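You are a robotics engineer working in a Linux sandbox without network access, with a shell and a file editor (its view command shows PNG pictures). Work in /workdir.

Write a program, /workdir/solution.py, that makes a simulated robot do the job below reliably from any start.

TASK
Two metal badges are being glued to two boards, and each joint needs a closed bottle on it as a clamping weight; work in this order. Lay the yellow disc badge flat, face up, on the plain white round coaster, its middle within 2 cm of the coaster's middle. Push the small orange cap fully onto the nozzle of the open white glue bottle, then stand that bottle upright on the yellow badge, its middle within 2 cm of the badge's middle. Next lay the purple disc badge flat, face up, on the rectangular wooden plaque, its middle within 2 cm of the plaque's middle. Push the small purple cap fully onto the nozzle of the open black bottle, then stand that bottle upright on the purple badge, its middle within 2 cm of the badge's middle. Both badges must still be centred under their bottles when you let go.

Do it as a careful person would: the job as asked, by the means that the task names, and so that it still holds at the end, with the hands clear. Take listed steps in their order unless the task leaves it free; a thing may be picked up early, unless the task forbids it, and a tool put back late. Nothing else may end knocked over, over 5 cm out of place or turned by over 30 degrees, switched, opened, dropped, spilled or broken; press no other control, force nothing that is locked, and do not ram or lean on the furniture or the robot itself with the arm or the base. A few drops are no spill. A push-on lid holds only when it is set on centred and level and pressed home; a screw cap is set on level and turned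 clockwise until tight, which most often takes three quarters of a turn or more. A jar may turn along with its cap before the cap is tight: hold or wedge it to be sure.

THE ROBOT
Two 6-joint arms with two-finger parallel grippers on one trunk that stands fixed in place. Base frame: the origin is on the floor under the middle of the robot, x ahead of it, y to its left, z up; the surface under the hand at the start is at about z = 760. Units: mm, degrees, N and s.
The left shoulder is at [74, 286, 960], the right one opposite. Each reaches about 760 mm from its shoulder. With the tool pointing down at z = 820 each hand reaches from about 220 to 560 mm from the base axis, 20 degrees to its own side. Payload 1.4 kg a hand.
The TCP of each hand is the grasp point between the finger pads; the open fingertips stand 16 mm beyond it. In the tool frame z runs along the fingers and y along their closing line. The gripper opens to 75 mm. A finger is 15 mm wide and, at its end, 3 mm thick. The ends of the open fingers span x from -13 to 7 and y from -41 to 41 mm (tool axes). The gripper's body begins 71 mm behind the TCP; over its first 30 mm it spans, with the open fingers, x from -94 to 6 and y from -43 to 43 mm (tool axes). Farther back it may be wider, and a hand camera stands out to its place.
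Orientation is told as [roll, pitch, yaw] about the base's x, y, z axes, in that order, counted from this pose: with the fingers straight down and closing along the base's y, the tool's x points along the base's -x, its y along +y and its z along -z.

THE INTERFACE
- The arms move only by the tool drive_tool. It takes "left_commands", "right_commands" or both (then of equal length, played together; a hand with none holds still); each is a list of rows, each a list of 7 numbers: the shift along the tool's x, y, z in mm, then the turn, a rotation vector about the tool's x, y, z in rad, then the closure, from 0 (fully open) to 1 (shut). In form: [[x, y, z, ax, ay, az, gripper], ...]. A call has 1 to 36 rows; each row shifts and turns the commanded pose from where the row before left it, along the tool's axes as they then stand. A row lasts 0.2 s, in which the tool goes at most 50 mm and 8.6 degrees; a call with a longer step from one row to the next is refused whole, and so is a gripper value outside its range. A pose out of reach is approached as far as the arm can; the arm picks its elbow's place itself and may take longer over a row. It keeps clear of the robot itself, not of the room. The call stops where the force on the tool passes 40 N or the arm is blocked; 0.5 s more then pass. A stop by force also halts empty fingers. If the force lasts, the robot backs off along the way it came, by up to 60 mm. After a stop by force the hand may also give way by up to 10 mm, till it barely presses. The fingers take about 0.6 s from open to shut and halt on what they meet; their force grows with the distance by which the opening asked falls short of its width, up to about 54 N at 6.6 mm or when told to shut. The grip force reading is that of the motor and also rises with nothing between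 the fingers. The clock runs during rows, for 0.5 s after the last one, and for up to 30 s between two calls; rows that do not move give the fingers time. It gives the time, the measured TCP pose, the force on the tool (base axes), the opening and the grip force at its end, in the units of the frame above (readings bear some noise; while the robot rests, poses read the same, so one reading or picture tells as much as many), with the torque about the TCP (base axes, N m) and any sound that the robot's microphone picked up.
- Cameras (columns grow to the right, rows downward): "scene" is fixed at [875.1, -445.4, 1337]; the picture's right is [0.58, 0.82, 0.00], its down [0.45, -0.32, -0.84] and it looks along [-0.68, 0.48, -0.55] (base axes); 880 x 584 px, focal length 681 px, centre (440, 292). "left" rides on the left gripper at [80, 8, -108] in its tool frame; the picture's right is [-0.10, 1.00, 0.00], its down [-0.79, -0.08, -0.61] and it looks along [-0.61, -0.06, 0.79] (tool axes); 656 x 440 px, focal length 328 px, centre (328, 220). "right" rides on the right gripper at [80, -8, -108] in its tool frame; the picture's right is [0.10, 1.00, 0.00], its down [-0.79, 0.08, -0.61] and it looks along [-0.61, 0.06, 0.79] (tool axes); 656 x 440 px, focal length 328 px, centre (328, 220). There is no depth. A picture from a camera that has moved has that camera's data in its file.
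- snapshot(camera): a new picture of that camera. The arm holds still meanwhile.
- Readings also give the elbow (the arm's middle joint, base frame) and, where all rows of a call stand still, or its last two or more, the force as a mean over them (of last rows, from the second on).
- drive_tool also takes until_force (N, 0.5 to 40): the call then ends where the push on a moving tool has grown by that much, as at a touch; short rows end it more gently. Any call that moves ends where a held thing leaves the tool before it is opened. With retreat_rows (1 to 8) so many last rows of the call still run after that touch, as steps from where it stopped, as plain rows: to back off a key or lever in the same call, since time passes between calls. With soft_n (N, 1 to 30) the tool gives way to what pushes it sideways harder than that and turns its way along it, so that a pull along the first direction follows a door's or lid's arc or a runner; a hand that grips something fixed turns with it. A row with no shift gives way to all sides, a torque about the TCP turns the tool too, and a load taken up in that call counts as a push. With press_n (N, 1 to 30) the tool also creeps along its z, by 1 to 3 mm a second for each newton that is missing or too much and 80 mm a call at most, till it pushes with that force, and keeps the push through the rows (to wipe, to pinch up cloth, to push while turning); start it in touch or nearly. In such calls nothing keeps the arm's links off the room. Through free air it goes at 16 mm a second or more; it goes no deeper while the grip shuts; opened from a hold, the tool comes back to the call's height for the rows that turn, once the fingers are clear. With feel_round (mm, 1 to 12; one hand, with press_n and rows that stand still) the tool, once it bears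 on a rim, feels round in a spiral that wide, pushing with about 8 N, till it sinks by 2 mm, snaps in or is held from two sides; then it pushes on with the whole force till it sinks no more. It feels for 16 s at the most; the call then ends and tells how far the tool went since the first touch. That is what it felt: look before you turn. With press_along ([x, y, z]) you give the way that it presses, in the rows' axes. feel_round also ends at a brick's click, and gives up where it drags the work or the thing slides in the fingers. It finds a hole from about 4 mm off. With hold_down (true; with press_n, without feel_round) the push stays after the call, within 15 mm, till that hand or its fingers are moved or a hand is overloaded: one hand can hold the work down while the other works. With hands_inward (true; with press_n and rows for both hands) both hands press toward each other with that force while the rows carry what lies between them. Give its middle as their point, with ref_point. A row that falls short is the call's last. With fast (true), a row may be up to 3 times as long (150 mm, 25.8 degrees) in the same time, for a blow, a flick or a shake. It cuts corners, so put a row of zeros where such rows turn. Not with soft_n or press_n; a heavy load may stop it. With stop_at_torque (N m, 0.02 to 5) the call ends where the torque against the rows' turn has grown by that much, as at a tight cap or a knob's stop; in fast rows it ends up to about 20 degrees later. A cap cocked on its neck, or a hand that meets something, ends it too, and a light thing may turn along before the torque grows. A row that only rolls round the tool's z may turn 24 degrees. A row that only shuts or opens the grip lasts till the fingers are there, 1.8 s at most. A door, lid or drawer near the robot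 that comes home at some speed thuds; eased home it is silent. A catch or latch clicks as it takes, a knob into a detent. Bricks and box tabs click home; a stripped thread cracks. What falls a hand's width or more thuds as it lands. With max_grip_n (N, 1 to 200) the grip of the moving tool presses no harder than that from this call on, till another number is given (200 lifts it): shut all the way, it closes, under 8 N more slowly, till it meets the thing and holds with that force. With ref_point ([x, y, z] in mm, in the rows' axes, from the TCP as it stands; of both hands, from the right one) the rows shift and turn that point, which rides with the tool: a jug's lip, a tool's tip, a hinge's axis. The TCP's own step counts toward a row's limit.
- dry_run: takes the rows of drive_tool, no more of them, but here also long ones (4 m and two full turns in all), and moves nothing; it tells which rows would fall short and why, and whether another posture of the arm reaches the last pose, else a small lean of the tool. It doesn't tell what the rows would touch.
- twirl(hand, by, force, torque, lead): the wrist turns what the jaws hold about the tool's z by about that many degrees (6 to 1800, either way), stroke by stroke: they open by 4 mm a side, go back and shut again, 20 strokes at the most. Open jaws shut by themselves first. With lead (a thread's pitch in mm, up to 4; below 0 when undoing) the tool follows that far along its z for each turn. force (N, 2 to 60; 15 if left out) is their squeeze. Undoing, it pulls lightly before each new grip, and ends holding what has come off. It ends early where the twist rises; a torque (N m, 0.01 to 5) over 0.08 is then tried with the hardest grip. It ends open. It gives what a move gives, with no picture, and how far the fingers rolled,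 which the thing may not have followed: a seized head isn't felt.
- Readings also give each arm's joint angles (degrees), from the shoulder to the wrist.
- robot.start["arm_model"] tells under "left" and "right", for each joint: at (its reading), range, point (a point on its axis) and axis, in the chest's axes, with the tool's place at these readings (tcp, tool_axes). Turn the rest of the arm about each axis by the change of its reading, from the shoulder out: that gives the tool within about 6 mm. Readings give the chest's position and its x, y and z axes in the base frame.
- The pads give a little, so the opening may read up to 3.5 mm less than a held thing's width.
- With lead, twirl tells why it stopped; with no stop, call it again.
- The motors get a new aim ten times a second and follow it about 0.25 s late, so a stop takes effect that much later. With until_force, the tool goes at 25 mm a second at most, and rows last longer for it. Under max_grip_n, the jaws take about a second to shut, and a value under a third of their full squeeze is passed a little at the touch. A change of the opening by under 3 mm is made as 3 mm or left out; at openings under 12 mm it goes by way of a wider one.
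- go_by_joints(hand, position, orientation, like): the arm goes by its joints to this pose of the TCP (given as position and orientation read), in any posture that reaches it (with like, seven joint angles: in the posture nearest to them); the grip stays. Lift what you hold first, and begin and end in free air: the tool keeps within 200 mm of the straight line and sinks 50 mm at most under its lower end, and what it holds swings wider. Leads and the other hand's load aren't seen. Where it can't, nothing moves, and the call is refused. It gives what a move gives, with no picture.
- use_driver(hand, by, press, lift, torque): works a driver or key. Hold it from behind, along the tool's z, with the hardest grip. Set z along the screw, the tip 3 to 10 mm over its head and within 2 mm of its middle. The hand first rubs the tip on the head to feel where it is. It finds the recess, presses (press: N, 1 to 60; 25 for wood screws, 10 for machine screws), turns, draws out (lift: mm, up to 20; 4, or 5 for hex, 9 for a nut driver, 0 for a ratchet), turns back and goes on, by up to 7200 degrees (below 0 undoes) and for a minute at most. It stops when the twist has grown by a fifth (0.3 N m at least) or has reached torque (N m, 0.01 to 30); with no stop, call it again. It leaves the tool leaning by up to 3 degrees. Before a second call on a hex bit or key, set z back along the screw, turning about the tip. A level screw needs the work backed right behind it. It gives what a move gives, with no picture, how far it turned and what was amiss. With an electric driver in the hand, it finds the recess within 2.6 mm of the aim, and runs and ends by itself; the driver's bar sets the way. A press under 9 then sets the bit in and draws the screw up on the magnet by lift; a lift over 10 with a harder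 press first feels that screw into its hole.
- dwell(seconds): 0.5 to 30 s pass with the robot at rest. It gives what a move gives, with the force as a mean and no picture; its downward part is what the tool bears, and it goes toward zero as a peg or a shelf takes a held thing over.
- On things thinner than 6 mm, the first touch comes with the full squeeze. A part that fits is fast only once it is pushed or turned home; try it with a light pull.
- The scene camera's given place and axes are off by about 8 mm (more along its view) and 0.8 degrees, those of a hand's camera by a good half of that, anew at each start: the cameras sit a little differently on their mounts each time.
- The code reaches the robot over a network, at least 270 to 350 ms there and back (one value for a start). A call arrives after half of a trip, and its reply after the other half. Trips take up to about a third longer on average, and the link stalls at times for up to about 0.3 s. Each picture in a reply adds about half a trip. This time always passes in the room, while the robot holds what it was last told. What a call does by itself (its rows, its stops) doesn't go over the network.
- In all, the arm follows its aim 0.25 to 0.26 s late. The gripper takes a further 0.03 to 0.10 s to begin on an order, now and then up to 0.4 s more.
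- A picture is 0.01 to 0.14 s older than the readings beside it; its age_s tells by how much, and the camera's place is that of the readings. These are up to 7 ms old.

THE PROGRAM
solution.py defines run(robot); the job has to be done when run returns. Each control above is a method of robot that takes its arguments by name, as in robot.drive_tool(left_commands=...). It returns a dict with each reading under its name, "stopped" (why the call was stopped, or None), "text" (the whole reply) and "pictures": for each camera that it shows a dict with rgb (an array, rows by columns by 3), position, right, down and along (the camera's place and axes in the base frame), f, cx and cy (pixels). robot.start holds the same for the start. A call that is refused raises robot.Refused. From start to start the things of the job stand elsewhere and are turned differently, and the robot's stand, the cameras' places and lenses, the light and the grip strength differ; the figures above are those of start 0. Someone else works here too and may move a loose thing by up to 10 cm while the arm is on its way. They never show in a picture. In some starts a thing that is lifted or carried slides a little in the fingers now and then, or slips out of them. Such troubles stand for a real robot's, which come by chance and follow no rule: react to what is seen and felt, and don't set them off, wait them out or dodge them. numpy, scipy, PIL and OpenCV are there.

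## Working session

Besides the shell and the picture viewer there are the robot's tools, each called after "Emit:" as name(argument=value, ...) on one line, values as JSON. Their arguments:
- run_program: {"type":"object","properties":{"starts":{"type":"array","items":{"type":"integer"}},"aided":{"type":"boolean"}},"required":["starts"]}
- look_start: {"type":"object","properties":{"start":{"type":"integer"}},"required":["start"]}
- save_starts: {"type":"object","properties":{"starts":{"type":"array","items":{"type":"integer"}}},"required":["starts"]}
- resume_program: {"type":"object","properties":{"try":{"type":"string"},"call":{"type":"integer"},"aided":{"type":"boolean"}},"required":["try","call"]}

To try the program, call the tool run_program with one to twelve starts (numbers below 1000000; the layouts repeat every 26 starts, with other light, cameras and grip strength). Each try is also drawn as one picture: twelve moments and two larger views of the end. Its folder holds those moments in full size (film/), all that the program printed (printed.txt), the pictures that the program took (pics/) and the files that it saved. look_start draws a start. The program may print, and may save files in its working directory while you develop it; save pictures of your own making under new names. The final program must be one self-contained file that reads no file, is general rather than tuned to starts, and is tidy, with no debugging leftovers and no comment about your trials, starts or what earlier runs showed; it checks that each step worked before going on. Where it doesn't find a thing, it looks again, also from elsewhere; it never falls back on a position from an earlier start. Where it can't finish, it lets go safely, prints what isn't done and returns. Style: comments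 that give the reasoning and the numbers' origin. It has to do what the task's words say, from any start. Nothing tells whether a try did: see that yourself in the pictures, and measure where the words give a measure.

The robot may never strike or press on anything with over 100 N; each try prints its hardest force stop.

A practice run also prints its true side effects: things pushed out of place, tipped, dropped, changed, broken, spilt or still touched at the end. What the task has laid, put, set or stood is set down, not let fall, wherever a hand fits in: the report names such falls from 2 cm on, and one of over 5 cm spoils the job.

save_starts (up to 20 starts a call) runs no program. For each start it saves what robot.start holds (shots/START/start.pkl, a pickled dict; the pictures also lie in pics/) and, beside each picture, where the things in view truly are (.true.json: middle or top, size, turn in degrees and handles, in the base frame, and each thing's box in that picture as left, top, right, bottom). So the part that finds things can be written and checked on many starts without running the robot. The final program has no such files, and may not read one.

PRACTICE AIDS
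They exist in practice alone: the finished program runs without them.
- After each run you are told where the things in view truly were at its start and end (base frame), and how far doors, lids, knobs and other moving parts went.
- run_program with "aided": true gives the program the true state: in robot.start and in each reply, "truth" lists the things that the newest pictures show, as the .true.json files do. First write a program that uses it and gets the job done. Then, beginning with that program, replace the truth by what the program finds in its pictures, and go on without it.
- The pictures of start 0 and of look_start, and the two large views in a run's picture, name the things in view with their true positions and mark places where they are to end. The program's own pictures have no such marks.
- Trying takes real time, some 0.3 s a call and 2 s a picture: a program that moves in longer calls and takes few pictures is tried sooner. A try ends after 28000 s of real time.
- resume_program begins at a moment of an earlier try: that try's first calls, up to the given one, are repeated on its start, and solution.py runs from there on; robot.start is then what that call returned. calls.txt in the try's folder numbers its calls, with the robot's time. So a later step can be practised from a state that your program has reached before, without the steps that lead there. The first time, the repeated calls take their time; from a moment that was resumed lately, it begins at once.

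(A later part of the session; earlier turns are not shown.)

```bash
cd /workdir && cat src/d_arm.py src/e_rig.py
```

```text
# ------------------------------------------------------------------ the arms

# Each joint is a spring with dry friction.  Both were measured, from the shoulder out: how
# far a joint trails its command at the end of a slow move, and its stiffness in N mm per rad.
# The second joint bears the arm, so its friction grows with the hand's distance from the shoulder.
FRICTION = np.radians([0.22, 0.0, 0.35, 0.22, 0.25, 0.25])
FRICTION_PER_MM = np.radians([0, 0.0017, 0, 0, 0, 0])
STIFFNESS = np.array([80e3, 80e3, 80e3, 10e3, 10e3, 10e3])
BOTTLE_WEIGHT = 1.5                         # N, from how far it bends the wrist; the rest weigh nothing to speak of
BRISK, STEADY, SLOW = 45.0, 24.0, 5.0       # mm a row; 50 are allowed
HELD_UP = 7.5                               # friction alone stops a descent 5 mm short at most
TURN_ARM = 320.0                            # a radian counts as this many mm: a brisk row turns under 8.6 degrees


def stated_pose(picture):
    return Pose(picture["position"], nearest_rotation([picture["right"], picture["down"], picture["along"]]))


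def way_between(start, end):
    return max(length(end.p - start.p), TURN_ARM * length(turn_of(end.axes @ start.axes.T)))


class Arm:
    """One arm: moves in the corrected frame, grips, and knows where its camera sits."""

    def __init__(self, robot, world, hand):
        self.robot, self.world, self.hand = robot, world, hand
        self.linkage = Linkage(robot.start, hand)
        self.angles = self.linkage.rest
        self.slope = self.linkage.slope(self.angles)
        world.add_arm(hand, self.slope)
        self.heard = ""                     # all sounds since this was last emptied
        self.note(robot.start)
        self.command = self.read            # where the rows have left the commanded pose
        self.sag = np.zeros(6)              # the joints' mean lag, learnt slowly on the way
        self.aim_off = np.zeros(3)          # makes up for what the last descents have missed by
        self.closure = 1 - min(self.opening / FULL_OPENING, 1)
        self.held = None
        self.stated_mount = self.mount = self.read.inverse() * stated_pose(robot.start["pictures"][hand])
        self.mount_found = False

    def note(self, reply):
        def reading(name):
            return reply[f"{self.hand}_{name}"]

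        axes = Rotation.from_euler("xyz", reading("orientation"), degrees=True).as_matrix() @ FINGERS_DOWN
        self.arrive(Pose(reading("position"), axes), np.radians(reading("joint angles"))[self.linkage.used])
        self.opening = reading("gripper_width")
        self.force = np.array(reply.get(f"{self.hand}_mean force", reading("wrist_force")))
        self.heard += str(reply.get("heard") or "")

    def arrive(self, read, rough_angles):
        angles = self.linkage.solve(read, rough_angles)     # finer than the angles' own readings
        angles = rough_angles if angles is None else angles
        slope = self.linkage.slope(angles)
        self.world.foresee(self.hand, self.slope, slope, length(angles - self.angles), arrived=True)
        self.read, self.angles, self.slope = read, angles, slope

    @property
    def tool(self):
        return self.world.corrected(self.hand, self.read)

    def parts(self):
        """The whole arm and what it holds, as convex parts."""
        tool, ball = self.tool, 42 * block((-1, 1), (-1, 1), (-1, 1))
        _, joints, _ = self.linkage.forward(self.angles)
        links = [np.vstack([joints[i] + ball, joints[i + 1] + ball]) for i in range(3)]
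        return links + [tool.carry(part) for part in self.hand_parts()]

    def hand_parts(self):
        return gripper_parts(self.opening) + CAMERA_AND_WRIST + self.load_parts()

    def load_parts(self):
        return [self.held.in_hand.carry(part) for part in self.held.parts()] if self.held else []

    def find_mount(self, picture):
        """Find where the camera really sits, from the outline of the open fingers."""
        view = View(picture, self.stated_mount)
        steps = np.linspace(0.1, 0.9, 5)[:, None, None]
        points, ways = [], []
        for side in (-1, 1):
            corners = ((FINGER_OUTLINE + [0, self.opening / 2, 0]) * [1, side, 1])[::side]
            points.append((corners[:-1] * (1 - steps) + corners[1:] * steps).reshape(-1, 3))
            ways.append(np.tile(np.diff(corners, axis=0), (len(steps), 1)))
        points = np.vstack(points)
        along = view.project(points + 0.01 * np.vstack(ways))[0] - view.project(points)[0]
        normals = along[:, ::-1] * [-1, 1] / np.linalg.norm(along, axis=1)[:, None]
        # The mount is off by 3 to 4.5 mm on each axis (one sigma): search to 4 sigma, dark inside.
        shifts = block(np.arange(-16, 17, 2), np.arange(-16, 17, 2), np.arange(-16, 17, 4))
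        pixels = view.project((shifts @ view.pose.axes.T)[:, None] + points)[0]
        grey = cv2.GaussianBlur(view.smooth.mean(2), (0, 0), 1.3)
        score = np.clip(sample(grey, pixels + 3 * normals) - sample(grey, pixels - 3 * normals), -30, 50).mean(1)
        fit = fit_outline(view, lambda _, pose: (pose.carry(points), normals),
                          Pose(view.pose.axes @ shifts[score.argmax()]), np.array([3.0] * 3 + [0.005] * 3),
                          view.cover([], 0), 5.0, dark_inside=True)
        if fit and fit.support > 0.75:
            self.mount, self.mount_found = fit.pose.inverse() * self.stated_mount, True

    def joints_for(self, goal, angles):
        """The joint readings at which the tool will truly be at `goal`, or None."""
        error = self.world.error(self.hand)
        for _ in range(2):
            angles = self.linkage.solve(goal.moved(-error[:3], -error[3:]), angles)
            if angles is None:
                return None
            error = self.world.foresee(self.hand, self.slope, self.linkage.slope(angles), length(angles - self.angles))
        return angles

    def elbow_at(self, goal):
        """The elbow's bend at a pose, or None if that is out of comfortable reach."""
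        angles = self.joints_for(goal, self.linkage.rest)
        # Near a limit there is no room left for leading the joints; a stretched arm follows poorly.
        if angles is None or self.linkage.slack(angles) < np.radians(4) or angles[2] < np.radians(22):
            return None
        return angles[2]

    def drawn_in(self, pose):
        """A pose, drawn towards the shoulder as far as it takes to reach it; None if that doesn't help."""
        poses = (pose.moved(-pull * level(self.linkage.heading_to(pose.p))) for pull in range(0, 200, 20))
        return next((pose for pose in poses if self.elbow_at(pose)), None)

    def at_ease(self, point):
        """The pose at a point that is farthest from the wrist's limits."""
        return Pose(point, tool_axes(self.linkage.heading_to(point), np.radians(25)))

    def can_follow(self, poses):
        angles = self.angles
        for pose in poses:
            before, angles = angles, self.joints_for(pose, angles)
            # Poses some 30 mm apart need only small turns, unless the arm would have to flip over.
            if angles is None or pose is not poses[0] and np.abs(angles - before).max() > np.radians(30):
                return False
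        return True

    def reach(self, goal, angles):
        angles = self.joints_for(goal, angles)
        if angles is None:
            raise Setback(f"the {self.hand} hand cannot reach where it should go")
        return angles

    def wind_up(self, angles, point, lift):
        """By how much the joints must be led to pull a point (tool axes) up with this force."""
        true_angles = angles + self.world.offsets(self.hand)
        lever = self.linkage.forward(true_angles)[0].axes @ point
        return lift * self.linkage.slope(true_angles).T @ np.r_[UP, np.cross(lever, UP)] / STIFFNESS

    def send(self, rows, **options):
        """Play rows, keeping track of the commanded pose and of what the fingers hold."""
        for first in range(0, len(rows), 36):
            batch, before = rows[first:first + 36], self.tool.p
            try:
                reply = self.robot.drive_tool(**{f"{self.hand}_commands": batch}, **options)
            except self.robot.Refused as why:
                raise Setback(f"the {self.hand} arm refused a move: {why}") from why
            self.note(reply)
            for row in batch:
                self.command = self.command * Pose(row[:3], turn(row[3:6]))
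            halted = reply["stopped"] or "commanded pose is now" in reply["text"]
            if halted:
                self.command = self.read
            # The pads give by 3.5 mm at most; fingers that have closed further have lost their hold.
            if self.held and self.opening < 2 * self.held.radius - 6:
                thing = self.unload()
                way = (self.tool.p - before)[:2]      # it fell somewhere on this way
                self.world.lose(thing, before[:2] + way / 2, length(way) / 2 + MOVED_AT_MOST)
                raise Setback(f"the {thing.name} has slipped out of the fingers")
            if halted:
                raise Setback(f"the {self.hand} arm stopped: {reply['stopped'] or 'a move fell short'}")

    def unload(self):
        thing, self.held = self.held, None
        thing.holder, thing.ruled_out = None, []
        return thing

    def drive(self, legs):
        """Take the commanded pose through (joint angles, mm a row, rows of rest) in straight lines."""
        rows, pose = [], self.command
        for angles, pace, rest in legs:
            start, end = pose, self.linkage.forward(angles)[0]
            count = int(way_between(start, end) / pace) + 1
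            for k in range(1, count + 1):
                before, pose = pose, start.towards(end, k / count)
                step = before.inverse() * pose
                rows.append([*map(float, step.p), *map(float, turn_of(step.axes)), self.closure])
            rows += [[0.0] * 6 + [self.closure]] * rest
        self.send(rows)

    def move(self, *goals, pace=STEADY, touching=False):
        """Go through true poses, the last 10 mm slowly, leading each joint by its friction and load."""
        # The arm follows 0.25 s late; a row of rest at each corner keeps it from cutting them.
        legs = [(goal, pace, 1) for goal in goals[:-1]]
        start, end = goals[-2] if legs else self.tool, goals[-1]
        way = way_between(start, end)
        descent = start.p[2] - end.p[2] > 0.3 * way
        if descent:
            end = end.moved(self.aim_off)
        if way > 20:
            legs.append((start.towards(end, 1 - 10 / way), pace, 0))
        angles, commands = self.angles, []
        for goal, pace, rest in legs + [(end, min(pace, SLOW), 0)]:
            before, angles = angles, self.reach(goal, angles)
            friction = FRICTION + FRICTION_PER_MM * length((goal.p - self.linkage.points[0])[:2])
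            sense = np.clip((angles - before) / 0.002, -1, 1)     # 0.002 rad is under 1 mm at the tool
            command = angles + self.sag + friction * sense
            if self.held and self.held.kind == "bottle":
                command += self.wind_up(angles, self.held.in_hand.carry(50 * UP), BOTTLE_WEIGHT)
            commands.append((command, pace, rest))
        self.drive(commands)
        # Where a joint sticks is partly chance, so only a part of each miss is learnt.
        miss = self.tool.p - goals[-1].p
        if descent and not touching and miss[2] > HELD_UP:
            self.aim_off[:] = 0
            raise Setback(f"something holds the {self.hand} hand up")
        if descent and not touching and way < 100:
            self.aim_off = np.clip(self.aim_off - 0.6 * miss, -8, 8)
        elif not descent:
            self.sag += 0.15 * (angles - self.angles)

    def settle(self, goal, tolerance):
        """Until the TCP is this near its goal, come down on it anew: like descents miss alike."""
        for _ in range(4):
            if length(goal.p - self.tool.p) < tolerance:
                return
            self.move(goal.moved(8 * UP), goal)

    def press(self, angles, point, force):
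        """In this posture, bear straight down on a point (tool axes) with about this force.

        The wrist is so soft that merely commanding a lower pose would push along the
        line through the wrist.  So each joint is wound up by its share of the load."""
        self.drive([(angles + self.sag - self.wind_up(angles, point, force), SLOW, 2)])

    def relax(self):
        """Take the tension out of the joints, so that the hand stays put when the fingers move."""
        self.drive([(self.angles + self.sag, SLOW, 0)])

    def open(self, opening):
        self.closure = float(1 - opening / FULL_OPENING)
        if abs(opening - self.opening) > 2:
            self.send([[0.0] * 6 + [self.closure]])

    def shut(self, force):
        self.closure = 1.0
        self.send([[0.0] * 6 + [self.closure]] * 3, max_grip_n=force)
# ------------------------------------------------------- looking and planning

ROOM = 22.0              # kept between a travelling hand and anything else; moves err by up to 8 mm
FAIR_MATCH, GOOD_MATCH = 0.45, 0.6     # merits (colour x edges x share in sight); 1 is a perfect match

# From where a hand looks round: distance from its shoulder's axis, heading towards its
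# own side (degrees), height over the table and lean (degrees).  The first is where it rests.
OUTLOOKS = ((250, 25, 260, 15), (250, 50, 260, 15), (250, -10, 260, 15), (330, -35, 220, 0),
            (360, 0, 220, 5), (330, 35, 220, 0), (250, 0, 200, -10), (260, -45, 200, -10), (250, 45, 200, -10))
BEHIND_FINGERS = surface_points(gripper_parts(0)[-1:] + CAMERA_AND_WRIST)
# By how many degrees a hand may face to the side of the line from its shoulder.
SWINGS = (0, 12, -12, 24, -24, 36, -36, 50, -50, 65, -65, 80, -80, 95, -95, 108, -108)


def best_of(*matches):
    return max(filter(None, matches), key=lambda match: match.merit, default=None)


class Rig:
    """The robot with its two arms, and the world as its cameras have shown it."""

    def __init__(self, robot):
        self.robot, self.world = robot, World()
        self.things = self.world.things
        self.arms = {hand: Arm(robot, self.world, hand) for hand in HANDS}
        self.views = {}         # the latest of each camera
        self.setbacks = 0       # in a row

    def take_view(self, camera, picture=None):
        """Take a picture, and work out from where it was taken and what the robot hides in it."""
        arm = self.arms.get(camera)
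        picture = picture or self.robot.snapshot(camera=camera)["pictures"][camera]
        read, mount = stated_pose(picture), Pose()
        if arm:
            if not arm.mount_found and not arm.held:
                arm.find_mount(picture)
            read, mount = read * arm.stated_mount.inverse(), arm.mount
            arm.arrive(read, arm.angles)
        view = self.views[camera] = View(picture, self.world.corrected(camera, read) * mount)
        view.camera, view.read, view.mount = camera, read, mount
        view.sort_colours()
        view.too_flat = view.grazing()
        view.robot = view.cover([part for other in self.arms.values() if other is not arm for part in other.parts()], 4)
        if arm:
            pose, view.pose = view.pose, mount      # the hand itself is known best in tool axes
            view.robot = np.minimum(view.robot, view.cover(gripper_parts(arm.opening), 2))
            if arm.held:
                self.watch_load(arm, view)
                view.robot = np.minimum(view.robot, view.cover(arm.load_parts(), 4))
            view.pose = pose
        return view

    def look(self, camera, picture=None):
        """Take a picture and learn all that it shows; gives the things that were found in it."""
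        world, view = self.world, self.take_view(camera, picture)
        # Things are first sought where they are believed to be.  That corrects the
        # camera's pose, so a second round finds more; the last seeks what is missing.
        seen = set()
        for seek in (self.seek_at_place, self.seek_at_place, self.seek_anew):
            matches = {thing: seek(view, thing) for thing in self.things.values()
                       if thing.loose() and thing not in seen}
            matches = {thing: match for thing, match in matches.items() if match}
            for thing, match in matches.items():
                if not thing.known:
                    world.put(thing, match.place, match.heading, match.tip)
            if matches:
                world.absorb(view, matches)
                seen |= set(matches)
            for thing in world.standing():
                thing.floor = world.floor_at(world.place(thing), thing)
        return seen

    def cover_for(self, view, thing, floor):
        """What hides a thing that rests at this height: the robot, and the things that stand out above it."""
        parts = [self.world.pose(other).carry(part) for other in self.world.standing()
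                 if other is not thing and other.top() > floor + thing.height / 4 for part in other.parts()]
        cover = np.minimum(view.robot, view.cover(parts, 3))
        # Seen edge on, a flat thing's outline says little about its place.
        return np.minimum(cover, view.too_flat) if thing.height < thing.radius else cover

    def seek_at_place(self, view, thing, support=CLEAR_OUTLINE):
        if not thing.known:
            return None
        world, cover, place = self.world, self.cover_for(view, thing, thing.floor), self.world.place(thing)
        spread, away = world.spread(world.slots[view.camera], 6), length(world.pose(thing).p - view.pose.p)
        doubt = length([*world.spread(thing.slot, 2), *spread[:3], *(spread[3:] * away)])
        match = doubt < 8 and world.prove(view, thing, cover, place, world.heading(thing), thing.tip, doubt)
        if not match or match.support < CLEAR_OUTLINE:
            radius = min(10 + 1.5 * doubt, 70)
            match = best_of(match, world.find(view, thing, cover, place, radius, thing.tip))
        return match if match and match.support >= support else None

    def presence(self, view, thing):
        """Which share of a thing should be in sight, and how well its place shows its colours."""
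        cover, pose = self.cover_for(view, thing, thing.floor), self.world.pose(thing)
        groups, sight = probes(thing, pose, view.pose.p), pose.inverse().carry(view.pose.p)
        in_sight = min(view.visible(points, cover)[1].mean() for _, points, inside in groups if inside)
        if thing.kind == "bottle" and length(sight[:2]) < 0.5 * length(sight):      # end on, it hides its own label
            in_sight = 0.0
        return in_sight, colour_scores(view, groups, block((-4, 0, 4), (-4, 0, 4), (0,)), cover).max()

    def seek_anew(self, view, thing):
        """Search for a thing that is lost or has not shown clearly at its place."""
        world = self.world

        def search(middle, radius, merit):
            tips = (0.0, LYING) if thing.kind in ("cap", "bottle") and thing.touched else (0.0,)
            floors = {TABLE_Z, *(other.top() for other in world.carriers(thing))}
            covers = {floor: self.cover_for(view, thing, floor) for floor in sorted(floors)}
            match = best_of(*(world.find(view, thing, cover, middle, radius, tip, floor)
                              for floor, cover in covers.items() for tip in tips))
            return match if match and match.merit > merit else None

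        if thing.known:
            place, (in_sight, still_there) = world.place(thing), self.presence(view, thing)
            here = self.seek_at_place(view, thing, support=0)
            match = search(place, MOVED_AT_MOST, FAIR_MATCH if in_sight > 0.6 else GOOD_MATCH)
            if match and (match.merit > here.merit + 0.1 if here else match.colour > still_there + 0.1):
                world.lose(thing, place)
                return match
            covered = any(other.kind == "bottle" and other is not thing and world.distance(other, place) < 0
                          for other in world.obstacles())
            if here or covered or in_sight < 0.8 or still_there > 0.15:
                return here
            world.lose(thing, place)
        if thing.last_seen is None:
            return search(np.reshape(WORK_AREA, (2, 2)).mean(1), ANYWHERE, FAIR_MATCH)
        return search(thing.last_seen, thing.stray, GOOD_MATCH * ramp(thing.stray, MOVED_AT_MOST, ANYWHERE))

    def watch_load(self, arm, view):
        """Follow a held thing as it slides or swings between the pads.  The view is in tool axes here."""
        thing = arm.held
        colour = view.classes["label" if thing.kind == "bottle" else thing.colour]
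        if thing.cap:
            colour = np.maximum(colour, view.classes[thing.cap.colour])

        def scores(points, normals, gap):
            """For outlines: how much of each has the thing's colour inside and another one outside."""
            pixels, seen = view.visible(points, view.robot)
            inner, outer = pixels - gap * normals, pixels + gap * normals
            jump = np.linalg.norm(sample(view.tones, inner) - sample(view.tones, outer), axis=-1)
            agree = (0.7 + 0.3 * sample(colour, inner)) * ramp(jump, 0.04, 0.2)
            return (agree * seen).sum(-1) / np.maximum(seen.sum(-1), 0.3 * len(normals))

        # A thing can slide as far as it reaches into the fingers, and swing about their closing line.
        points, normals = (array[::2] for array in thing.close_outline(view, thing.gripped))
        reach = np.linspace(-1, 1, 25) * (36 if thing.kind == "bottle" else 18)
        changes = block(reach, np.radians(np.arange(-30, 31, 6)), reach)
        spins = Rotation.from_rotvec(changes * [0, 1, 0]).as_matrix()
        # Outlines look alike along the line of sight and when tilted either way: the least change wins.
        prices = 0.05 * np.linalg.norm(changes / [reach[-1], 0.25, reach[-1]], axis=1)
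        coarse = scores(points @ spins.transpose(0, 2, 1) + (changes * [1, 0, 1])[:, None], normals, 4) - prices
        fits, pick, spread = [], prices.argmin(), np.array([2, 0.5, 2, 0.01, 0.05, 0.01])
        # What was taken lying points at the camera, so a slide would not show; only its old pose is tried.
        for _ in range(1 if thing.tip == LYING else 9):
            guess = Pose(changes[pick] * [1, 0, 1], spins[pick]) * thing.gripped
            fit = fit_outline(view, thing.close_outline, guess, spread, view.robot, 4.0)
            if fit and fit.support > 0.6:
                fit.slid = prices[pick] > 0
                agreement = scores(*thing.close_outline(view, fit.pose), 2)
                fit.merit = fit.support * agreement - prices[pick] - 0.08 * fit.slid
                fits.append(fit)
            coarse[(np.abs(changes - changes[pick]) < [4, 0.15, 4]).all(1)] = -1
            pick = coarse.argmax()
        fit = best_of(*fits)
        if fit and fit.slid:
            change = fit.pose * thing.gripped.inverse()
            thing.slide += length(change.p) + 20 * length(turn_of(change.axes))      # at the end of a pad
            thing.gripped = fit.pose
        if fit:
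            thing.in_hand = fit.pose

    def gaps(self, tool, points, things):
        """How far points that ride with the tool keep from each thing, from the robot, and last from the table."""
        points = tool.carry(points)
        x, y, z = points.T
        shoulder = self.arms["left"].linkage.points[0]
        # (how far beside, how far above) for each.  The last two are the shelf under the shoulders
        # and the shoulders' housings, as large as the arm's own guard against them has them.
        apart = [(self.world.distance(thing, points), z - thing.top()) for thing in things]
        apart += [(x - 150, z - 850), (np.hypot(x - shoulder[0], np.abs(y) - shoulder[1]) - 62, z - 1030)]
        gaps = [(np.hypot(np.maximum(beside, 0), np.maximum(above, 0)) + np.minimum(np.maximum(beside, above), 0)).min()
                for beside, above in apart]
        return np.array(gaps + [z.min() - TABLE_Z])

    def rate(self, arm, poses, points, spared):
        """What speaks against working at these poses, in mm of missing room; None if it can't be done."""
        others = [thing for thing in self.world.obstacles() if thing not in spared]
        boards = [thing for thing in spared if thing.kind in ("coaster", "plaque")]
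        room = min(min(self.gaps(pose, points, others)[:-1].min(), *self.gaps(pose, BEHIND_FINGERS, boards))
                   for pose in poses)
        if room < 5:
            return None
        bends = [arm.elbow_at(pose) for pose in poses]
        return max(0, ROOM - room) + 20 * max(0, np.radians(50) - min(bends)) if all(bends) else None

    def best_heading(self, arm, spot, cost_of):
        """(cost, heading) of the best way for an arm to face a spot, or None."""
        # Straight from the shoulder is best, unless that has failed twice in a row.
        liked = (0, 0, 24, -24)[self.setbacks % 4]
        best = None
        for price, swing in sorted((abs(swing - liked) / 6, swing) for swing in SWINGS):
            if best and best[0] < price:
                break
            heading = arm.linkage.heading_to(spot) + np.radians(swing)
            cost = cost_of(heading)
            if cost is not None and (best is None or cost + price < best[0]):
                best = (cost + price, heading)
        return best

    def route(self, arm, goal):
        """The poses of the lowest clear route to a goal: straight, or up, over and down.  None if there is none."""
        start, points, things = arm.tool, surface_points(arm.hand_parts()), self.world.obstacles()
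        # What is close at either end may stay that close, but only on the way up or down.
        near = np.minimum(ROOM, np.minimum(self.gaps(start, points, things), self.gaps(goal, points, things))) - 3

        def free(first, last, need):
            poses = [first.towards(last, part) for part in np.linspace(0, 1, 3 + int(way_between(first, last) / 15))]
            return (all((self.gaps(pose, points, things) >= need).all() for pose in poses)
                    and arm.can_follow(poses[::2] + [last]))

        def raised(end, z):
            """A pose at that height from which the hand can get straight to an end, or None."""
            if z < end.p[2] + 1:
                return end
            above = end.moved((z - end.p[2]) * UP)
            poses = map(arm.drawn_in, (above, arm.at_ease(above.p)))
            return next((pose for pose in poses if pose and free(end, pose, near)), None)

        def routes():
            yield [start, goal]
            for z in np.arange(max(start.p[2], goal.p[2]), TABLE_Z + 330, 15):
                up, over = raised(start, z), raised(goal, z)
                if up and over:
                    yield [up, over]
                    yield [up, arm.at_ease(up.towards(over, 0.5).p), over]

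        for route in routes():
            if all(free(*leg, np.maximum(near, 8)) for leg in zip(route, route[1:])):
                return [corner for corner in route if corner not in (start, goal)] + [goal]
        return None

    def travel(self, arm, goal):
        route = self.route(arm, goal)
        if route is None:
            raise Setback(f"the {arm.hand} hand has no free way")
        arm.move(*route, pace=STEADY if arm.held else BRISK)

    def go_to_outlook(self, arm, outlook):
        distance, heading, height, lean = outlook
        heading = np.radians(heading if arm.hand == "left" else -heading)
        spot = arm.linkage.points[0] * [1, 1, 0] + distance * level(heading) + (TABLE_Z + height) * UP
        if length(arm.tool.p - spot) > 30:
            self.travel(arm, Pose(spot, tool_axes(heading, np.radians(lean))))

    def park(self, arm):
        """Take a hand up and out to its own side, where it hides little and is out of the way."""
        self.go_to_outlook(arm, OUTLOOKS[0])

    def look_round(self, wanted):
        """Look from more and more places until all wanted things have been seen; gives those that weren't."""
        missing = set(wanted)
        for arm in self.arms.values():
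            self.park(arm)
        missing -= self.look("scene")
        for rounds in (OUTLOOKS[:1], OUTLOOKS[1:]):
            for arm in self.arms.values():
                for outlook in rounds:
                    if missing:
                        self.go_to_outlook(arm, outlook)
                        missing -= self.look(arm.hand)
                    if missing and outlook != OUTLOOKS[0]:      # the arm at rest may have been in the way
                        missing -= self.look("scene")
                self.park(arm)
        return missing
```

```bash
cd /workdir && cat src/f_job.py
```

```text
# -------------------------------------------------------------------- the job

# How each kind of thing is taken.
#   leans:   of the tool, in degrees, the best first.  A badge needs the flat of the fingertips;
#            a cap is pushed most safely with the wrist right above it (10 degrees); over a
#            bottle, the gripper's body needs 30 degrees to clear the cap.  What has fallen is taken
#            with the most lean that keeps the camera off the table, to be tipped up the farthest.
#   height:  of the fingertips over what the thing rests on; on a cap they must clear the collar.
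#   ahead:   how far the thing's middle is ahead of the fingertips' corner, mid-pad.
#   opening: of the fingers, on the way in and out.   force: of the grip.
#   hover:   how far back and up the hand takes its close look.
#   play:    how far the thing may slide before it is better put down and taken anew.
Grip = namedtuple("Grip", "leans height ahead opening force hover play")
GRIPS = {
    "badge": Grip((15, 22, 30, 38), 0.0, 3.5, 70, 20, (10, 45), 12),
    "cap": Grip((13, 17, 22, 28, 35), 7.0, 4.5, 45, 40, (10, 50), 5),
    "bottle": Grip((30, 38, 46), 70.0, 6.0, 75, 25, (65, 25), 12),
    "fallen cap": Grip((40, 34, 22, 10), 0.0, 1.0, 32, 30, (25, 40), 12),
    "fallen bottle": Grip((40, 34, 22, 10), 12.0, 2.0, 75, 30, (30, 60), 20),
}
# badge, board, cap, bottle, in the task's order
JOINTS = (("yellow badge", "coaster", "orange cap", "white bottle"),
          ("purple badge", "plaque", "purple cap", "black bottle"))
CENTRED = 12.0                          # the task allows 20 mm; the rest is left for the error of measuring
PUSHES = (8, 12, 15, 18, 22, 26, 30, 34)    # N; push fits take 6 to 30, and the arm stops at 40
BOTH_HANDS_REACH = np.array([340.0, 0.0])
MOST_STEPS = 30                         # the job itself has six


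def grip_for(thing, tip):
    return GRIPS[("fallen " if abs(tip) > LYING / 2 else "") + thing.kind]


def upright_tips(thing):
    """How far a thing may be left tipped and still settle on its foot: well under half of
    what topples it, which is 23 degrees for a bottle and 30 for a cap."""
    return np.radians({"bottle": (0, -8, 8), "cap": (0, -6, 6, -12, 12), "badge": (0, -10, 10, -25, 25)}[thing.kind])


def in_hand_pose(thing, lean, tip=0.0):
    """Where a thing is meant to be in the fingers, in tool axes."""
    grip, axes = grip_for(thing, tip), tool_axes(0, np.radians(lean))
    return Pose([-grip.ahead, 0, grip.height] - axes @ FINGERTIP, axes).inverse() * thing.resting(0, 0, 0, tip, 0)


def holding(thing, in_hand, spot, heading, tip=0.0):
    """The tool's pose at which a thing in the fingers rests on a point."""
    return thing.resting(spot[0], spot[1], heading, tip, spot[2]) * in_hand.inverse()


def top_heading(heading, tip):
    """Where a thing's top points when the hand faces `heading`, or the other way round."""
    return heading + np.pi * (tip < 0)


def hovering(grip, pose):
    back, up = grip.hover
    forward = np.cross(pose.axes[:, 1], UP)
    return pose.moved(up * UP - back * forward * np.sign(forward @ pose.axes[:, 2]))


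class Job(Rig):

    # ---- planning

    def spot_of(self, thing):
        return np.r_[self.world.place(thing), thing.floor]

    def top_of(self, thing):
        """Where the foot of what is put on a thing belongs; on a bottle, the cap's."""
        return self.spot_of(thing) + UP * (COLLAR_Z if thing.kind == "bottle" else thing.height)

    def stack(self, thing):
        """A thing and those it rests on."""
        return [thing] + [other for other in self.world.standing() if other is not thing
                          and other.top() <= thing.floor and self.world.distance(other, self.world.place(thing)) < 0]

    def plan_end(self, arm, thing, in_hand, spot, spared, tip=0.0, heading=None, suits=None):
        """(cost, heading) for taking a thing at a point or putting it there, or None.

        `suits` tells whether the thing may be left there with its top at some heading."""
        grip = grip_for(thing, tip)
        load = arm.load_parts() if in_hand is thing.in_hand else []
        points = surface_points(gripper_parts(grip.opening) + CAMERA_AND_WRIST + load)

        def cost_of(heading):
            pose = holding(thing, in_hand, spot, heading, tip)
            cost = self.rate(arm, [hovering(grip, pose), pose], points, spared + [thing])
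            return cost if cost is None or suits is None or suits(thing, spot, top_heading(heading, tip)) else None

        if heading is None:
            return self.best_heading(arm, spot, cost_of)
        cost = cost_of(heading)
        return None if cost is None else (cost, heading)

    def can_be_stood_up(self, thing, spot, heading):
        """Whether a hand could take a thing that lay there so that it can be tipped onto its foot."""
        in_hand = in_hand_pose(thing, grip_for(thing, LYING).leans[0], -LYING)
        return any(self.plan_end(arm, thing, in_hand, spot, [], -LYING, heading + np.pi) for arm in self.arms.values())

    def plan(self, thing, spot, spared, without=()):
        """(arm, pose in hand, heading) for taking a thing so that it can be put on a point, or None."""
        plans, below = [], self.stack(thing)[1:]
        for arm in self.arms.values():
            for rank, lean in enumerate(GRIPS[thing.kind].leans):
                if plans and 4 * rank > min(plan[0] for plan in plans):
                    break
                in_hand = in_hand_pose(thing, lean)
                take = self.plan_end(arm, thing, in_hand, self.spot_of(thing), [*below, *without])
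                put = take and self.plan_end(arm, thing, in_hand, spot, [*spared, *without])
                if put:
                    plans.append((take[0] + put[0] + 4 * rank, arm, in_hand, take[1]))
        return min(plans, key=lambda plan: plan[0])[1:] if plans else None

    def plan_fallen(self, thing, without=()):
        """(arm, pose in hand, heading, tip) for taking a thing that has fallen, or None.

        The hand can tip by 80 degrees, from leaning forward to leaning back,
        so it is best taken with much lean and with its top behind."""
        plans, lying, spot = [], thing.tip == LYING, self.spot_of(thing)
        for arm, tip in product(self.arms.values(), (-LYING, LYING) if lying else (thing.tip,)):
            grip = grip_for(thing, tip)
            for rank, lean in enumerate(grip.leans):
                in_hand = in_hand_pose(thing, lean, tip)
                heading = top_heading(self.world.heading(thing), tip) if lying else None
                way = self.plan_end(arm, thing, in_hand, spot, [*self.stack(thing)[1:], *without], tip, heading)
                if way and (without or self.route(arm, hovering(grip, holding(thing, in_hand, spot, way[1], tip)))):
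                    plans.append((way[0] + 10 * rank + 30 * (tip > 0), arm, in_hand, None if lying else way[1], tip))
        return min(plans, key=lambda plan: plan[0])[1:] if plans else None

    def free_spots(self, thing, near):
        """Points on bare table with room for a thing and the fingers, the nearest first."""
        # The table's edges aren't known, but it does reach round all places where things have stood.
        places = [self.world.place(other) for other in self.world.standing()]
        places += [other.taken_from for other in self.things.values() if other.taken_from is not None]
        low, high = np.min(places, 0) - 40, np.max(places, 0) + 40
        offsets = block(np.arange(-280, 281, 40), np.arange(-280, 281, 40), (0,))
        disc = np.vstack([lathe((radius, 0))[::4] for radius in (10, thing.radius + 25)])

        def bare(spot):
            looks = ((view.classes["wood"], *view.visible(spot + disc, view.robot)) for view in self.views.values())
            return any(seen.mean() > 0.7 and sample(wood, pixels[seen]).mean() > 0.85 for wood, pixels, seen in looks)

        for spot in np.r_[near, TABLE_Z] + offsets[np.linalg.norm(offsets, axis=1).argsort(kind="stable")]:
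            if ((low < spot[:2]).all() and (spot[:2] < high).all()
                    and all(self.world.distance(other, spot) > thing.radius + 25
                            for other in self.world.obstacles() if other is not thing)
                    and (np.array_equal(spot[:2], thing.taken_from) or bare(spot))):
                yield spot

    # ---- single actions

    def unmoved(self, thing, before):
        if not thing.known:
            raise Setback(f"the {thing.name} is not where it was")
        if length(self.world.place(thing) - before) > 15:
            raise Setback(f"the {thing.name} has been moved")

    def give_up_place(self, thing, why):
        """Perhaps something else was taken for a thing; it is to be sought elsewhere first."""
        thing.ruled_out.append(self.world.place(thing))
        self.world.lose(thing, self.world.place(thing))
        raise Setback(f"the {thing.name} {why}")

    def glance(self, arm, thing):
        """Look at a thing that the hand is working on; it may be hidden, but must not have changed."""
        before, tip = self.world.place(thing), thing.tip
        self.world.doubt(thing.slot, [1.5, 1.5])      # so that this picture outweighs those from afar
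        found = thing in self.look(arm.hand)
        self.unmoved(thing, before)
        if thing.tip != tip:
            raise Setback(f"the {thing.name} has {'fallen over' if thing.tip else 'not fallen after all'}")
        if found and thing.kind == "cap" and wrong_way_round(self.views[arm.hand], self.world.pose(thing)):
            self.world.reverse(thing)
            raise Setback(f"the {thing.name} is the other way round")
        return found

    def see(self, arm, thing):
        """Look closely at a thing that the hand is about to work on; it has to show."""
        if self.glance(arm, thing) or self.glance(arm, thing):
            return
        # If its outline stays unclear after two setbacks, its colour at the known place has to do.
        if self.setbacks < 2 or self.presence(self.views[arm.hand], thing)[1] < 0.4:
            self.give_up_place(thing, "does not show where it should be")

    def check_hold(self, arm):
        if arm.held.slide > grip_for(arm.held, arm.held.tip).play:
            raise Setback(f"the {arm.held.name} has slid in the fingers")

    def take(self, arm, thing, in_hand, heading, tip=0.0):
        """Grip a thing and lift it a little.

        A lying one sets the heading itself; its top is ahead, or behind if `tip` is below 0."""
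        grip = grip_for(thing, tip)

        def pose(up=0.0):
            along = top_heading(self.world.heading(thing), tip) if heading is None else heading
            return holding(thing, in_hand, self.spot_of(thing) + up * UP, along, tip)

        for other in self.arms.values():
            if other is not arm:
                self.park(other)
        arm.open(grip.opening)
        self.travel(arm, hovering(grip, pose()))
        self.see(arm, thing)
        arm.settle(hovering(grip, pose()), 7.0)
        thing.touched = True
        above = 0.0 if grip.height else 4.0      # fingertips that go right down feel their way
        arm.move(pose(above))
        self.glance(arm, thing)
        arm.settle(pose(above), 2.0 if thing.kind == "cap" else 3.0)
        if above:
            self.lower(arm, pose())
        arm.relax()
        arm.shut(grip.force)
        if not -4.5 < arm.opening - 2 * thing.radius < 2.5:
            raise Setback(f"the fingers missed the {thing.name}")
        # The pads centre the thing and square it up; the rest stays as it was seen.
        seen = arm.tool.inverse() * self.world.pose(thing)
        axes = tool_axes(0, np.arctan2(-seen.axes[0, 2], -seen.axes[2, 2])).T
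        thing.gripped = thing.in_hand = Pose(thing.middle(seen) * [1, 0, 1] - axes[:, 2] * thing.height / 2, axes)
        thing.taken_from, thing.slide = self.world.place(thing), 0.0
        arm.held, thing.holder = thing, arm
        arm.move(arm.tool.moved(22 * UP), pace=12)
        self.look(arm.hand)

    def lower(self, arm, pose, early=()):
        """Go down by `early` heights to a pose and on, 2 mm at a time, until something holds the hand up."""
        for up in (*early, -2, -4, -6, -8, -10):
            arm.move(pose.moved(up * UP), pace=SLOW, touching=True)
            # Friction alone holds the hand some 2 mm over its aim, 4.5 at most; above the pose only that counts.
            if arm.tool.p[2] - pose.p[2] - up > (2 if up < 0 else 4.5):
                return
        raise Setback(f"the {arm.hand} hand meets nothing where it should")

    def set_down(self, arm, spot, tip, target=None, suits=None):
        """Put what a hand holds on a thing or else on a point of the table, let go and draw back."""
        thing = arm.held
        way = self.plan_end(arm, thing, thing.in_hand, spot, self.stack(target) if target else [], tip, suits=suits)
        if way is None:
            return False

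        def pose(up=0.0):
            point = self.top_of(target) if target else spot
            pose = holding(thing, thing.in_hand, point, way[1], tip)
            # After a slide the fingertips may stand out below the thing.
            lowest = pose.carry(np.vstack(gripper_parts(arm.opening)))[:, 2].min()
            return pose.moved((up + max(0, point[2] - lowest - 1)) * UP)

        if target:
            # A bottle hides the badge below it, so that is looked at from the side the hand comes from.
            side = pose().axes[:, 1] * np.sign(pose().axes[:, 1] @ (arm.tool.p - pose().p))
            self.travel(arm, pose(25).moved((50 * side - 12 * level(way[1])) * (thing.kind == "bottle")))
            self.see(arm, target)
            place = self.world.place(target)
            if length((arm.tool.p - pose().p)[:2]) > 8:
                self.travel(arm, pose(22))
                self.look(arm.hand)
                self.unmoved(target, place)
            arm.move(pose(7))
            self.look(arm.hand)
            self.unmoved(target, place)
            arm.settle(pose(7), 3.5)
            self.lower(arm, pose())
        elif self.route(arm, pose(25)):
            self.travel(arm, pose(25))
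            self.look(arm.hand)
            self.lower(arm, pose(), early=(18, 12, 7, 2))
        else:
            return False
        arm.relax()
        lying = abs(tip) > LYING / 2
        self.world.put(arm.unload(), thing.middle(arm.tool * thing.in_hand)[:2], top_heading(way[1], tip),
                       LYING * lying, spread=8)
        grip = grip_for(thing, tip)
        # Beside a badge the fingertips all but touch the board, and opening wide would drag it along.
        arm.open(arm.opening + 8 if thing.kind == "badge" else grip.opening)
        arm.move(hovering(grip, arm.tool))
        self.look(arm.hand)
        return True

    def put_aside(self, arm, near=None):
        """Put what a hand holds on bare table, if possible where it came from and on its foot."""
        thing = arm.held
        places = (thing.taken_from if near is None else near, BOTH_HANDS_REACH)
        spots = [spot for place in places for spot in islice(self.free_spots(thing, place), 16)]
        lying = np.radians([-90, 90, -100, 100, -80, 80])
        for tips, suits in ((upright_tips(thing), None), (lying, self.can_be_stood_up), (lying, None)):
            if any(self.set_down(arm, spot, tip, suits=suits) for spot, tip in product(spots, tips)):
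                return
        raise Setback(f"there is no free spot for the {thing.name}")

    def push_on(self, arm, bottle):
        """Thread the held cap over the nozzle, then push harder and harder until it is heard to snap home."""
        cap = arm.held
        way = self.plan_end(arm, cap, cap.in_hand, self.top_of(bottle), [bottle])
        if way is None:
            return False

        def pose(up=0.0):
            return holding(cap, cap.in_hand, self.top_of(bottle) + up * UP, way[1])

        nozzle = NOZZLE_Z - COLLAR_Z
        self.travel(arm, pose(nozzle + 22))
        self.see(arm, bottle)
        self.check_hold(arm)
        bottle.touched = True
        arm.move(pose(nozzle + 7))
        self.see(arm, bottle)
        self.check_hold(arm)
        arm.settle(pose(nozzle + 7), 1.8)      # the nozzle's tip has 3.5 mm of play in the cap's mouth
        arm.heard = ""
        for up in (nozzle - 3, nozzle - 9, 6, 0):
            arm.move(pose(up), pace=SLOW, touching=True)
            if arm.tool.p[2] - pose(up).p[2] > 5 and "snap" not in arm.heard:
                arm.move(pose(nozzle + 15))
                raise Setback(f"the {cap.name} has caught on the nozzle")
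        self.look(arm.hand)
        seat = arm.reach(pose(), arm.angles)
        for force in PUSHES:
            snapped = "snap" in arm.heard       # one push more follows the snap, to bed the cap on the collar
            arm.press(seat, cap.in_hand.p, force)
            if snapped:
                break
        arm.press(seat, cap.in_hand.p, 0)
        if "snap" not in arm.heard and self.pulls_off(arm, bottle):
            arm.move(pose(nozzle + 15), pace=SLOW)
            raise Setback(f"the {cap.name} did not snap home")
        arm.relax()
        arm.unload()
        cap.bottle, bottle.cap = bottle, cap
        arm.open(GRIPS["cap"].opening)
        arm.move(hovering(GRIPS["cap"], arm.tool))
        self.see(arm, bottle)
        return True

    def pulls_off(self, arm, bottle):
        """Whether the held cap comes away when it is lifted a little.  If the bottle comes along, it is put back."""
        seat, standing = arm.tool, self.world.pose(bottle)
        arm.move(seat.moved(20 * UP), pace=SLOW)      # the bottle's weight takes up to 8 mm off this
        view, spread = self.take_view(arm.hand), np.array([1.5] * 3 + [0.02] * 3)
        fits = [fit_outline(view, bottle.close_outline, pose, spread, view.robot, 4.0)
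                for pose in (standing, arm.tool * seat.inverse() * standing)]
        stayed, risen = (fit.support if fit else 0 for fit in fits)
        if stayed > risen:
            return True
        self.lower(arm, seat, early=(4,))
        return False

    def bring(self, thing, target):
        """Take a thing, unless it is in a hand already, and put it on its target."""
        print(f"Bringing the {thing.name} to the {target.name}.")
        if not thing.holder:
            planner = partial(self.plan, thing, self.top_of(target), self.stack(target))
            plan = planner()
            if plan is None:
                return self.make_room(planner, thing, target) or self.move_aside(thing, BOTH_HANDS_REACH)
            self.take(plan[0], thing, *plan[1:])
            self.check_hold(plan[0])
        arm = thing.holder
        self.look("scene")
        self.unmoved(target, self.world.place(target))
        if thing.kind == "cap":
            done = self.push_on(arm, target)
        else:
            done = any(self.set_down(arm, self.top_of(target), tip, target) for tip in upright_tips(thing))
        if not done:
            self.put_aside(arm, BOTH_HANDS_REACH)

    def move_aside(self, thing, near, shunned=()):
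        print(f"Moving the {thing.name} aside.")
        # The hand sticks out by about 100 mm all round.
        spots = (spot for spot in self.free_spots(thing, near)
                 if all(length(spot[:2] - self.world.place(other)) > 140 for other in shunned if other is not thing))
        for spot in islice(spots, 8):
            plan = self.plan(thing, spot, [])
            if plan:
                self.take(plan[0], thing, *plan[1:])
                return self.put_aside(plan[0], spot[:2])
        self.give_up_place(thing, "is where no hand can take it")

    def make_room(self, planner, *things):
        """Move a bottle away from these things if it is all that spoils a plan; tells whether there was one."""
        for bottle in self.world.standing():
            if (bottle.kind == "bottle" and bottle is not things[0] and bottle.floor == TABLE_Z and not bottle.tip
                    and planner(without=[bottle])):
                self.move_aside(bottle, self.world.place(bottle), things)
                return True
        return False

    def set_right(self, thing):
        """Take a thing that has fallen, and stand it on its foot or else lay it down turned for that."""
        print(f"Setting the {thing.name} right.")
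        plan = self.plan_fallen(thing)
        if plan:
            self.take(plan[0], thing, *plan[1:])
            self.put_aside(plan[0])
        elif not self.make_room(partial(self.plan_fallen, thing), thing):
            self.give_up_place(thing, "lies where no hand can take it")

    # ---- the order of work

    def rests_on(self, thing, base):
        return (thing.known and base.known and thing.loose() and not thing.tip
                and length(self.world.place(thing) - self.world.place(base)) < CENTRED)

    def undone(self):
        """The steps that are not done as things now stand, in order, as (thing, target)."""
        steps = []
        for names in JOINTS:
            badge, board, cap, bottle = (self.things[name] for name in names)
            steps += [(badge, board)] * (not self.rests_on(badge, board))
            steps += [(cap, bottle)] * (cap.bottle is None)
            steps += [(bottle, badge)] * (not self.rests_on(bottle, badge))
        return steps

    def step(self, thing, target):
        """Do one of the job's steps, or first what stands in its way."""
        # Both bottles have to be known at all times, or a hand might run into one.
        lost = [other for other in self.things.values()
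                if other.loose() and not other.known and (other in (thing, target) or other.kind == "bottle")]
        on_top = [other for other in self.world.standing()
                  if other is not thing and {thing, target} & set(self.stack(other)[1:])]
        fallen = [other for other in (thing, target) if other.loose() and other.tip]
        for arm in self.arms.values():
            if arm.held and (lost or on_top or fallen or arm.held is not thing
                             or thing.slide > grip_for(thing, thing.tip).play):
                return self.put_aside(arm)
            if arm.held and self.setbacks % 3 == 2:      # a new grip may do better
                return self.put_aside(arm, BOTH_HANDS_REACH)
        if lost:
            self.seek(lost)
        elif fallen or on_top:
            other = max(fallen + on_top, key=Thing.top)
            self.set_right(other) if other.tip else self.move_aside(other, self.world.place(other))
        else:
            self.bring(thing, target)

    def seek(self, lost):
        """Look round for lost things; failing that, where they were ruled out, under the bottles, and farther off."""
        for thing in self.look_round(lost):
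            if thing.last_seen is None or thing.stray == ANYWHERE:
                raise LookupError(f"the {thing.name} is nowhere to be seen")
            covers = [other for other in self.world.standing()
                      if (thing.kind, other.kind) == ("badge", "bottle") and other.floor > TABLE_Z
                      and self.world.distance(other, thing.last_seen) < MOVED_AT_MOST]
            if thing.ruled_out:
                thing.ruled_out = []
            elif covers:
                return self.move_aside(covers[0], self.world.place(covers[0]))
            else:
                thing.stray = ANYWHERE

    def recover(self):
        """After a setback: open empty hands, get them clear of the work and look again."""
        for arm in self.arms.values():
            if arm.tool.p[2] < TABLE_Z + 220:
                if not arm.held:
                    arm.open(FULL_OPENING)
                    arm.move(arm.tool.moved(40 * UP))
                elif self.gaps(arm.tool, surface_points(arm.hand_parts()), self.world.obstacles()).min() < 15:
                    arm.move(arm.tool.moved(15 * UP))
                self.look(arm.hand)
        self.look("scene")

    def checked(self):
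        """With the hands clear, see once more that the boards and the bottles are where they belong."""
        shown = [self.things[name] for names in JOINTS for name in names[1::2]]
        for thing in self.look_round(shown):
            self.world.lose(thing, self.world.place(thing))
        return not self.undone()

    def work(self):
        for camera in ("scene",) + HANDS:
            self.look(camera, self.robot.start["pictures"][camera])
        trouble = False
        for _ in range(MOST_STEPS):
            try:
                if trouble:
                    trouble = False
                    self.recover()
                due = self.undone()
                if due:
                    self.step(*due[0])
                    if len(self.undone()) < len(due):
                        self.setbacks = 0
                elif self.checked():
                    return
            except Setback as why:
                print(f"Setback: {why}.")
                trouble, self.setbacks = True, self.setbacks + 1

    def wind_down(self):
        """Set down what is still held, take the hands clear and say how the job stands."""
        for arm in self.arms.values():
            for action in (self.put_aside, self.put_aside, self.park, self.park):
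                try:
                    if bool(arm.held) == (action == self.put_aside):
                        action(arm)
                except Setback as why:
                    print(f"Setback: {why}.")
        for thing, target in self.undone():
            print(f"Not done: the {thing.name} is not on the {target.name}.")
        if not self.undone():
            print("Done: both badges are centred on their boards, each under its closed bottle.")


def run(robot):
    job = Job(robot)
    try:
        job.work()
    except Exception as why:      # whatever ends the work, the hands still have to be emptied and taken clear
        print(f"Giving up: {why}.")
    job.wind_down()
```

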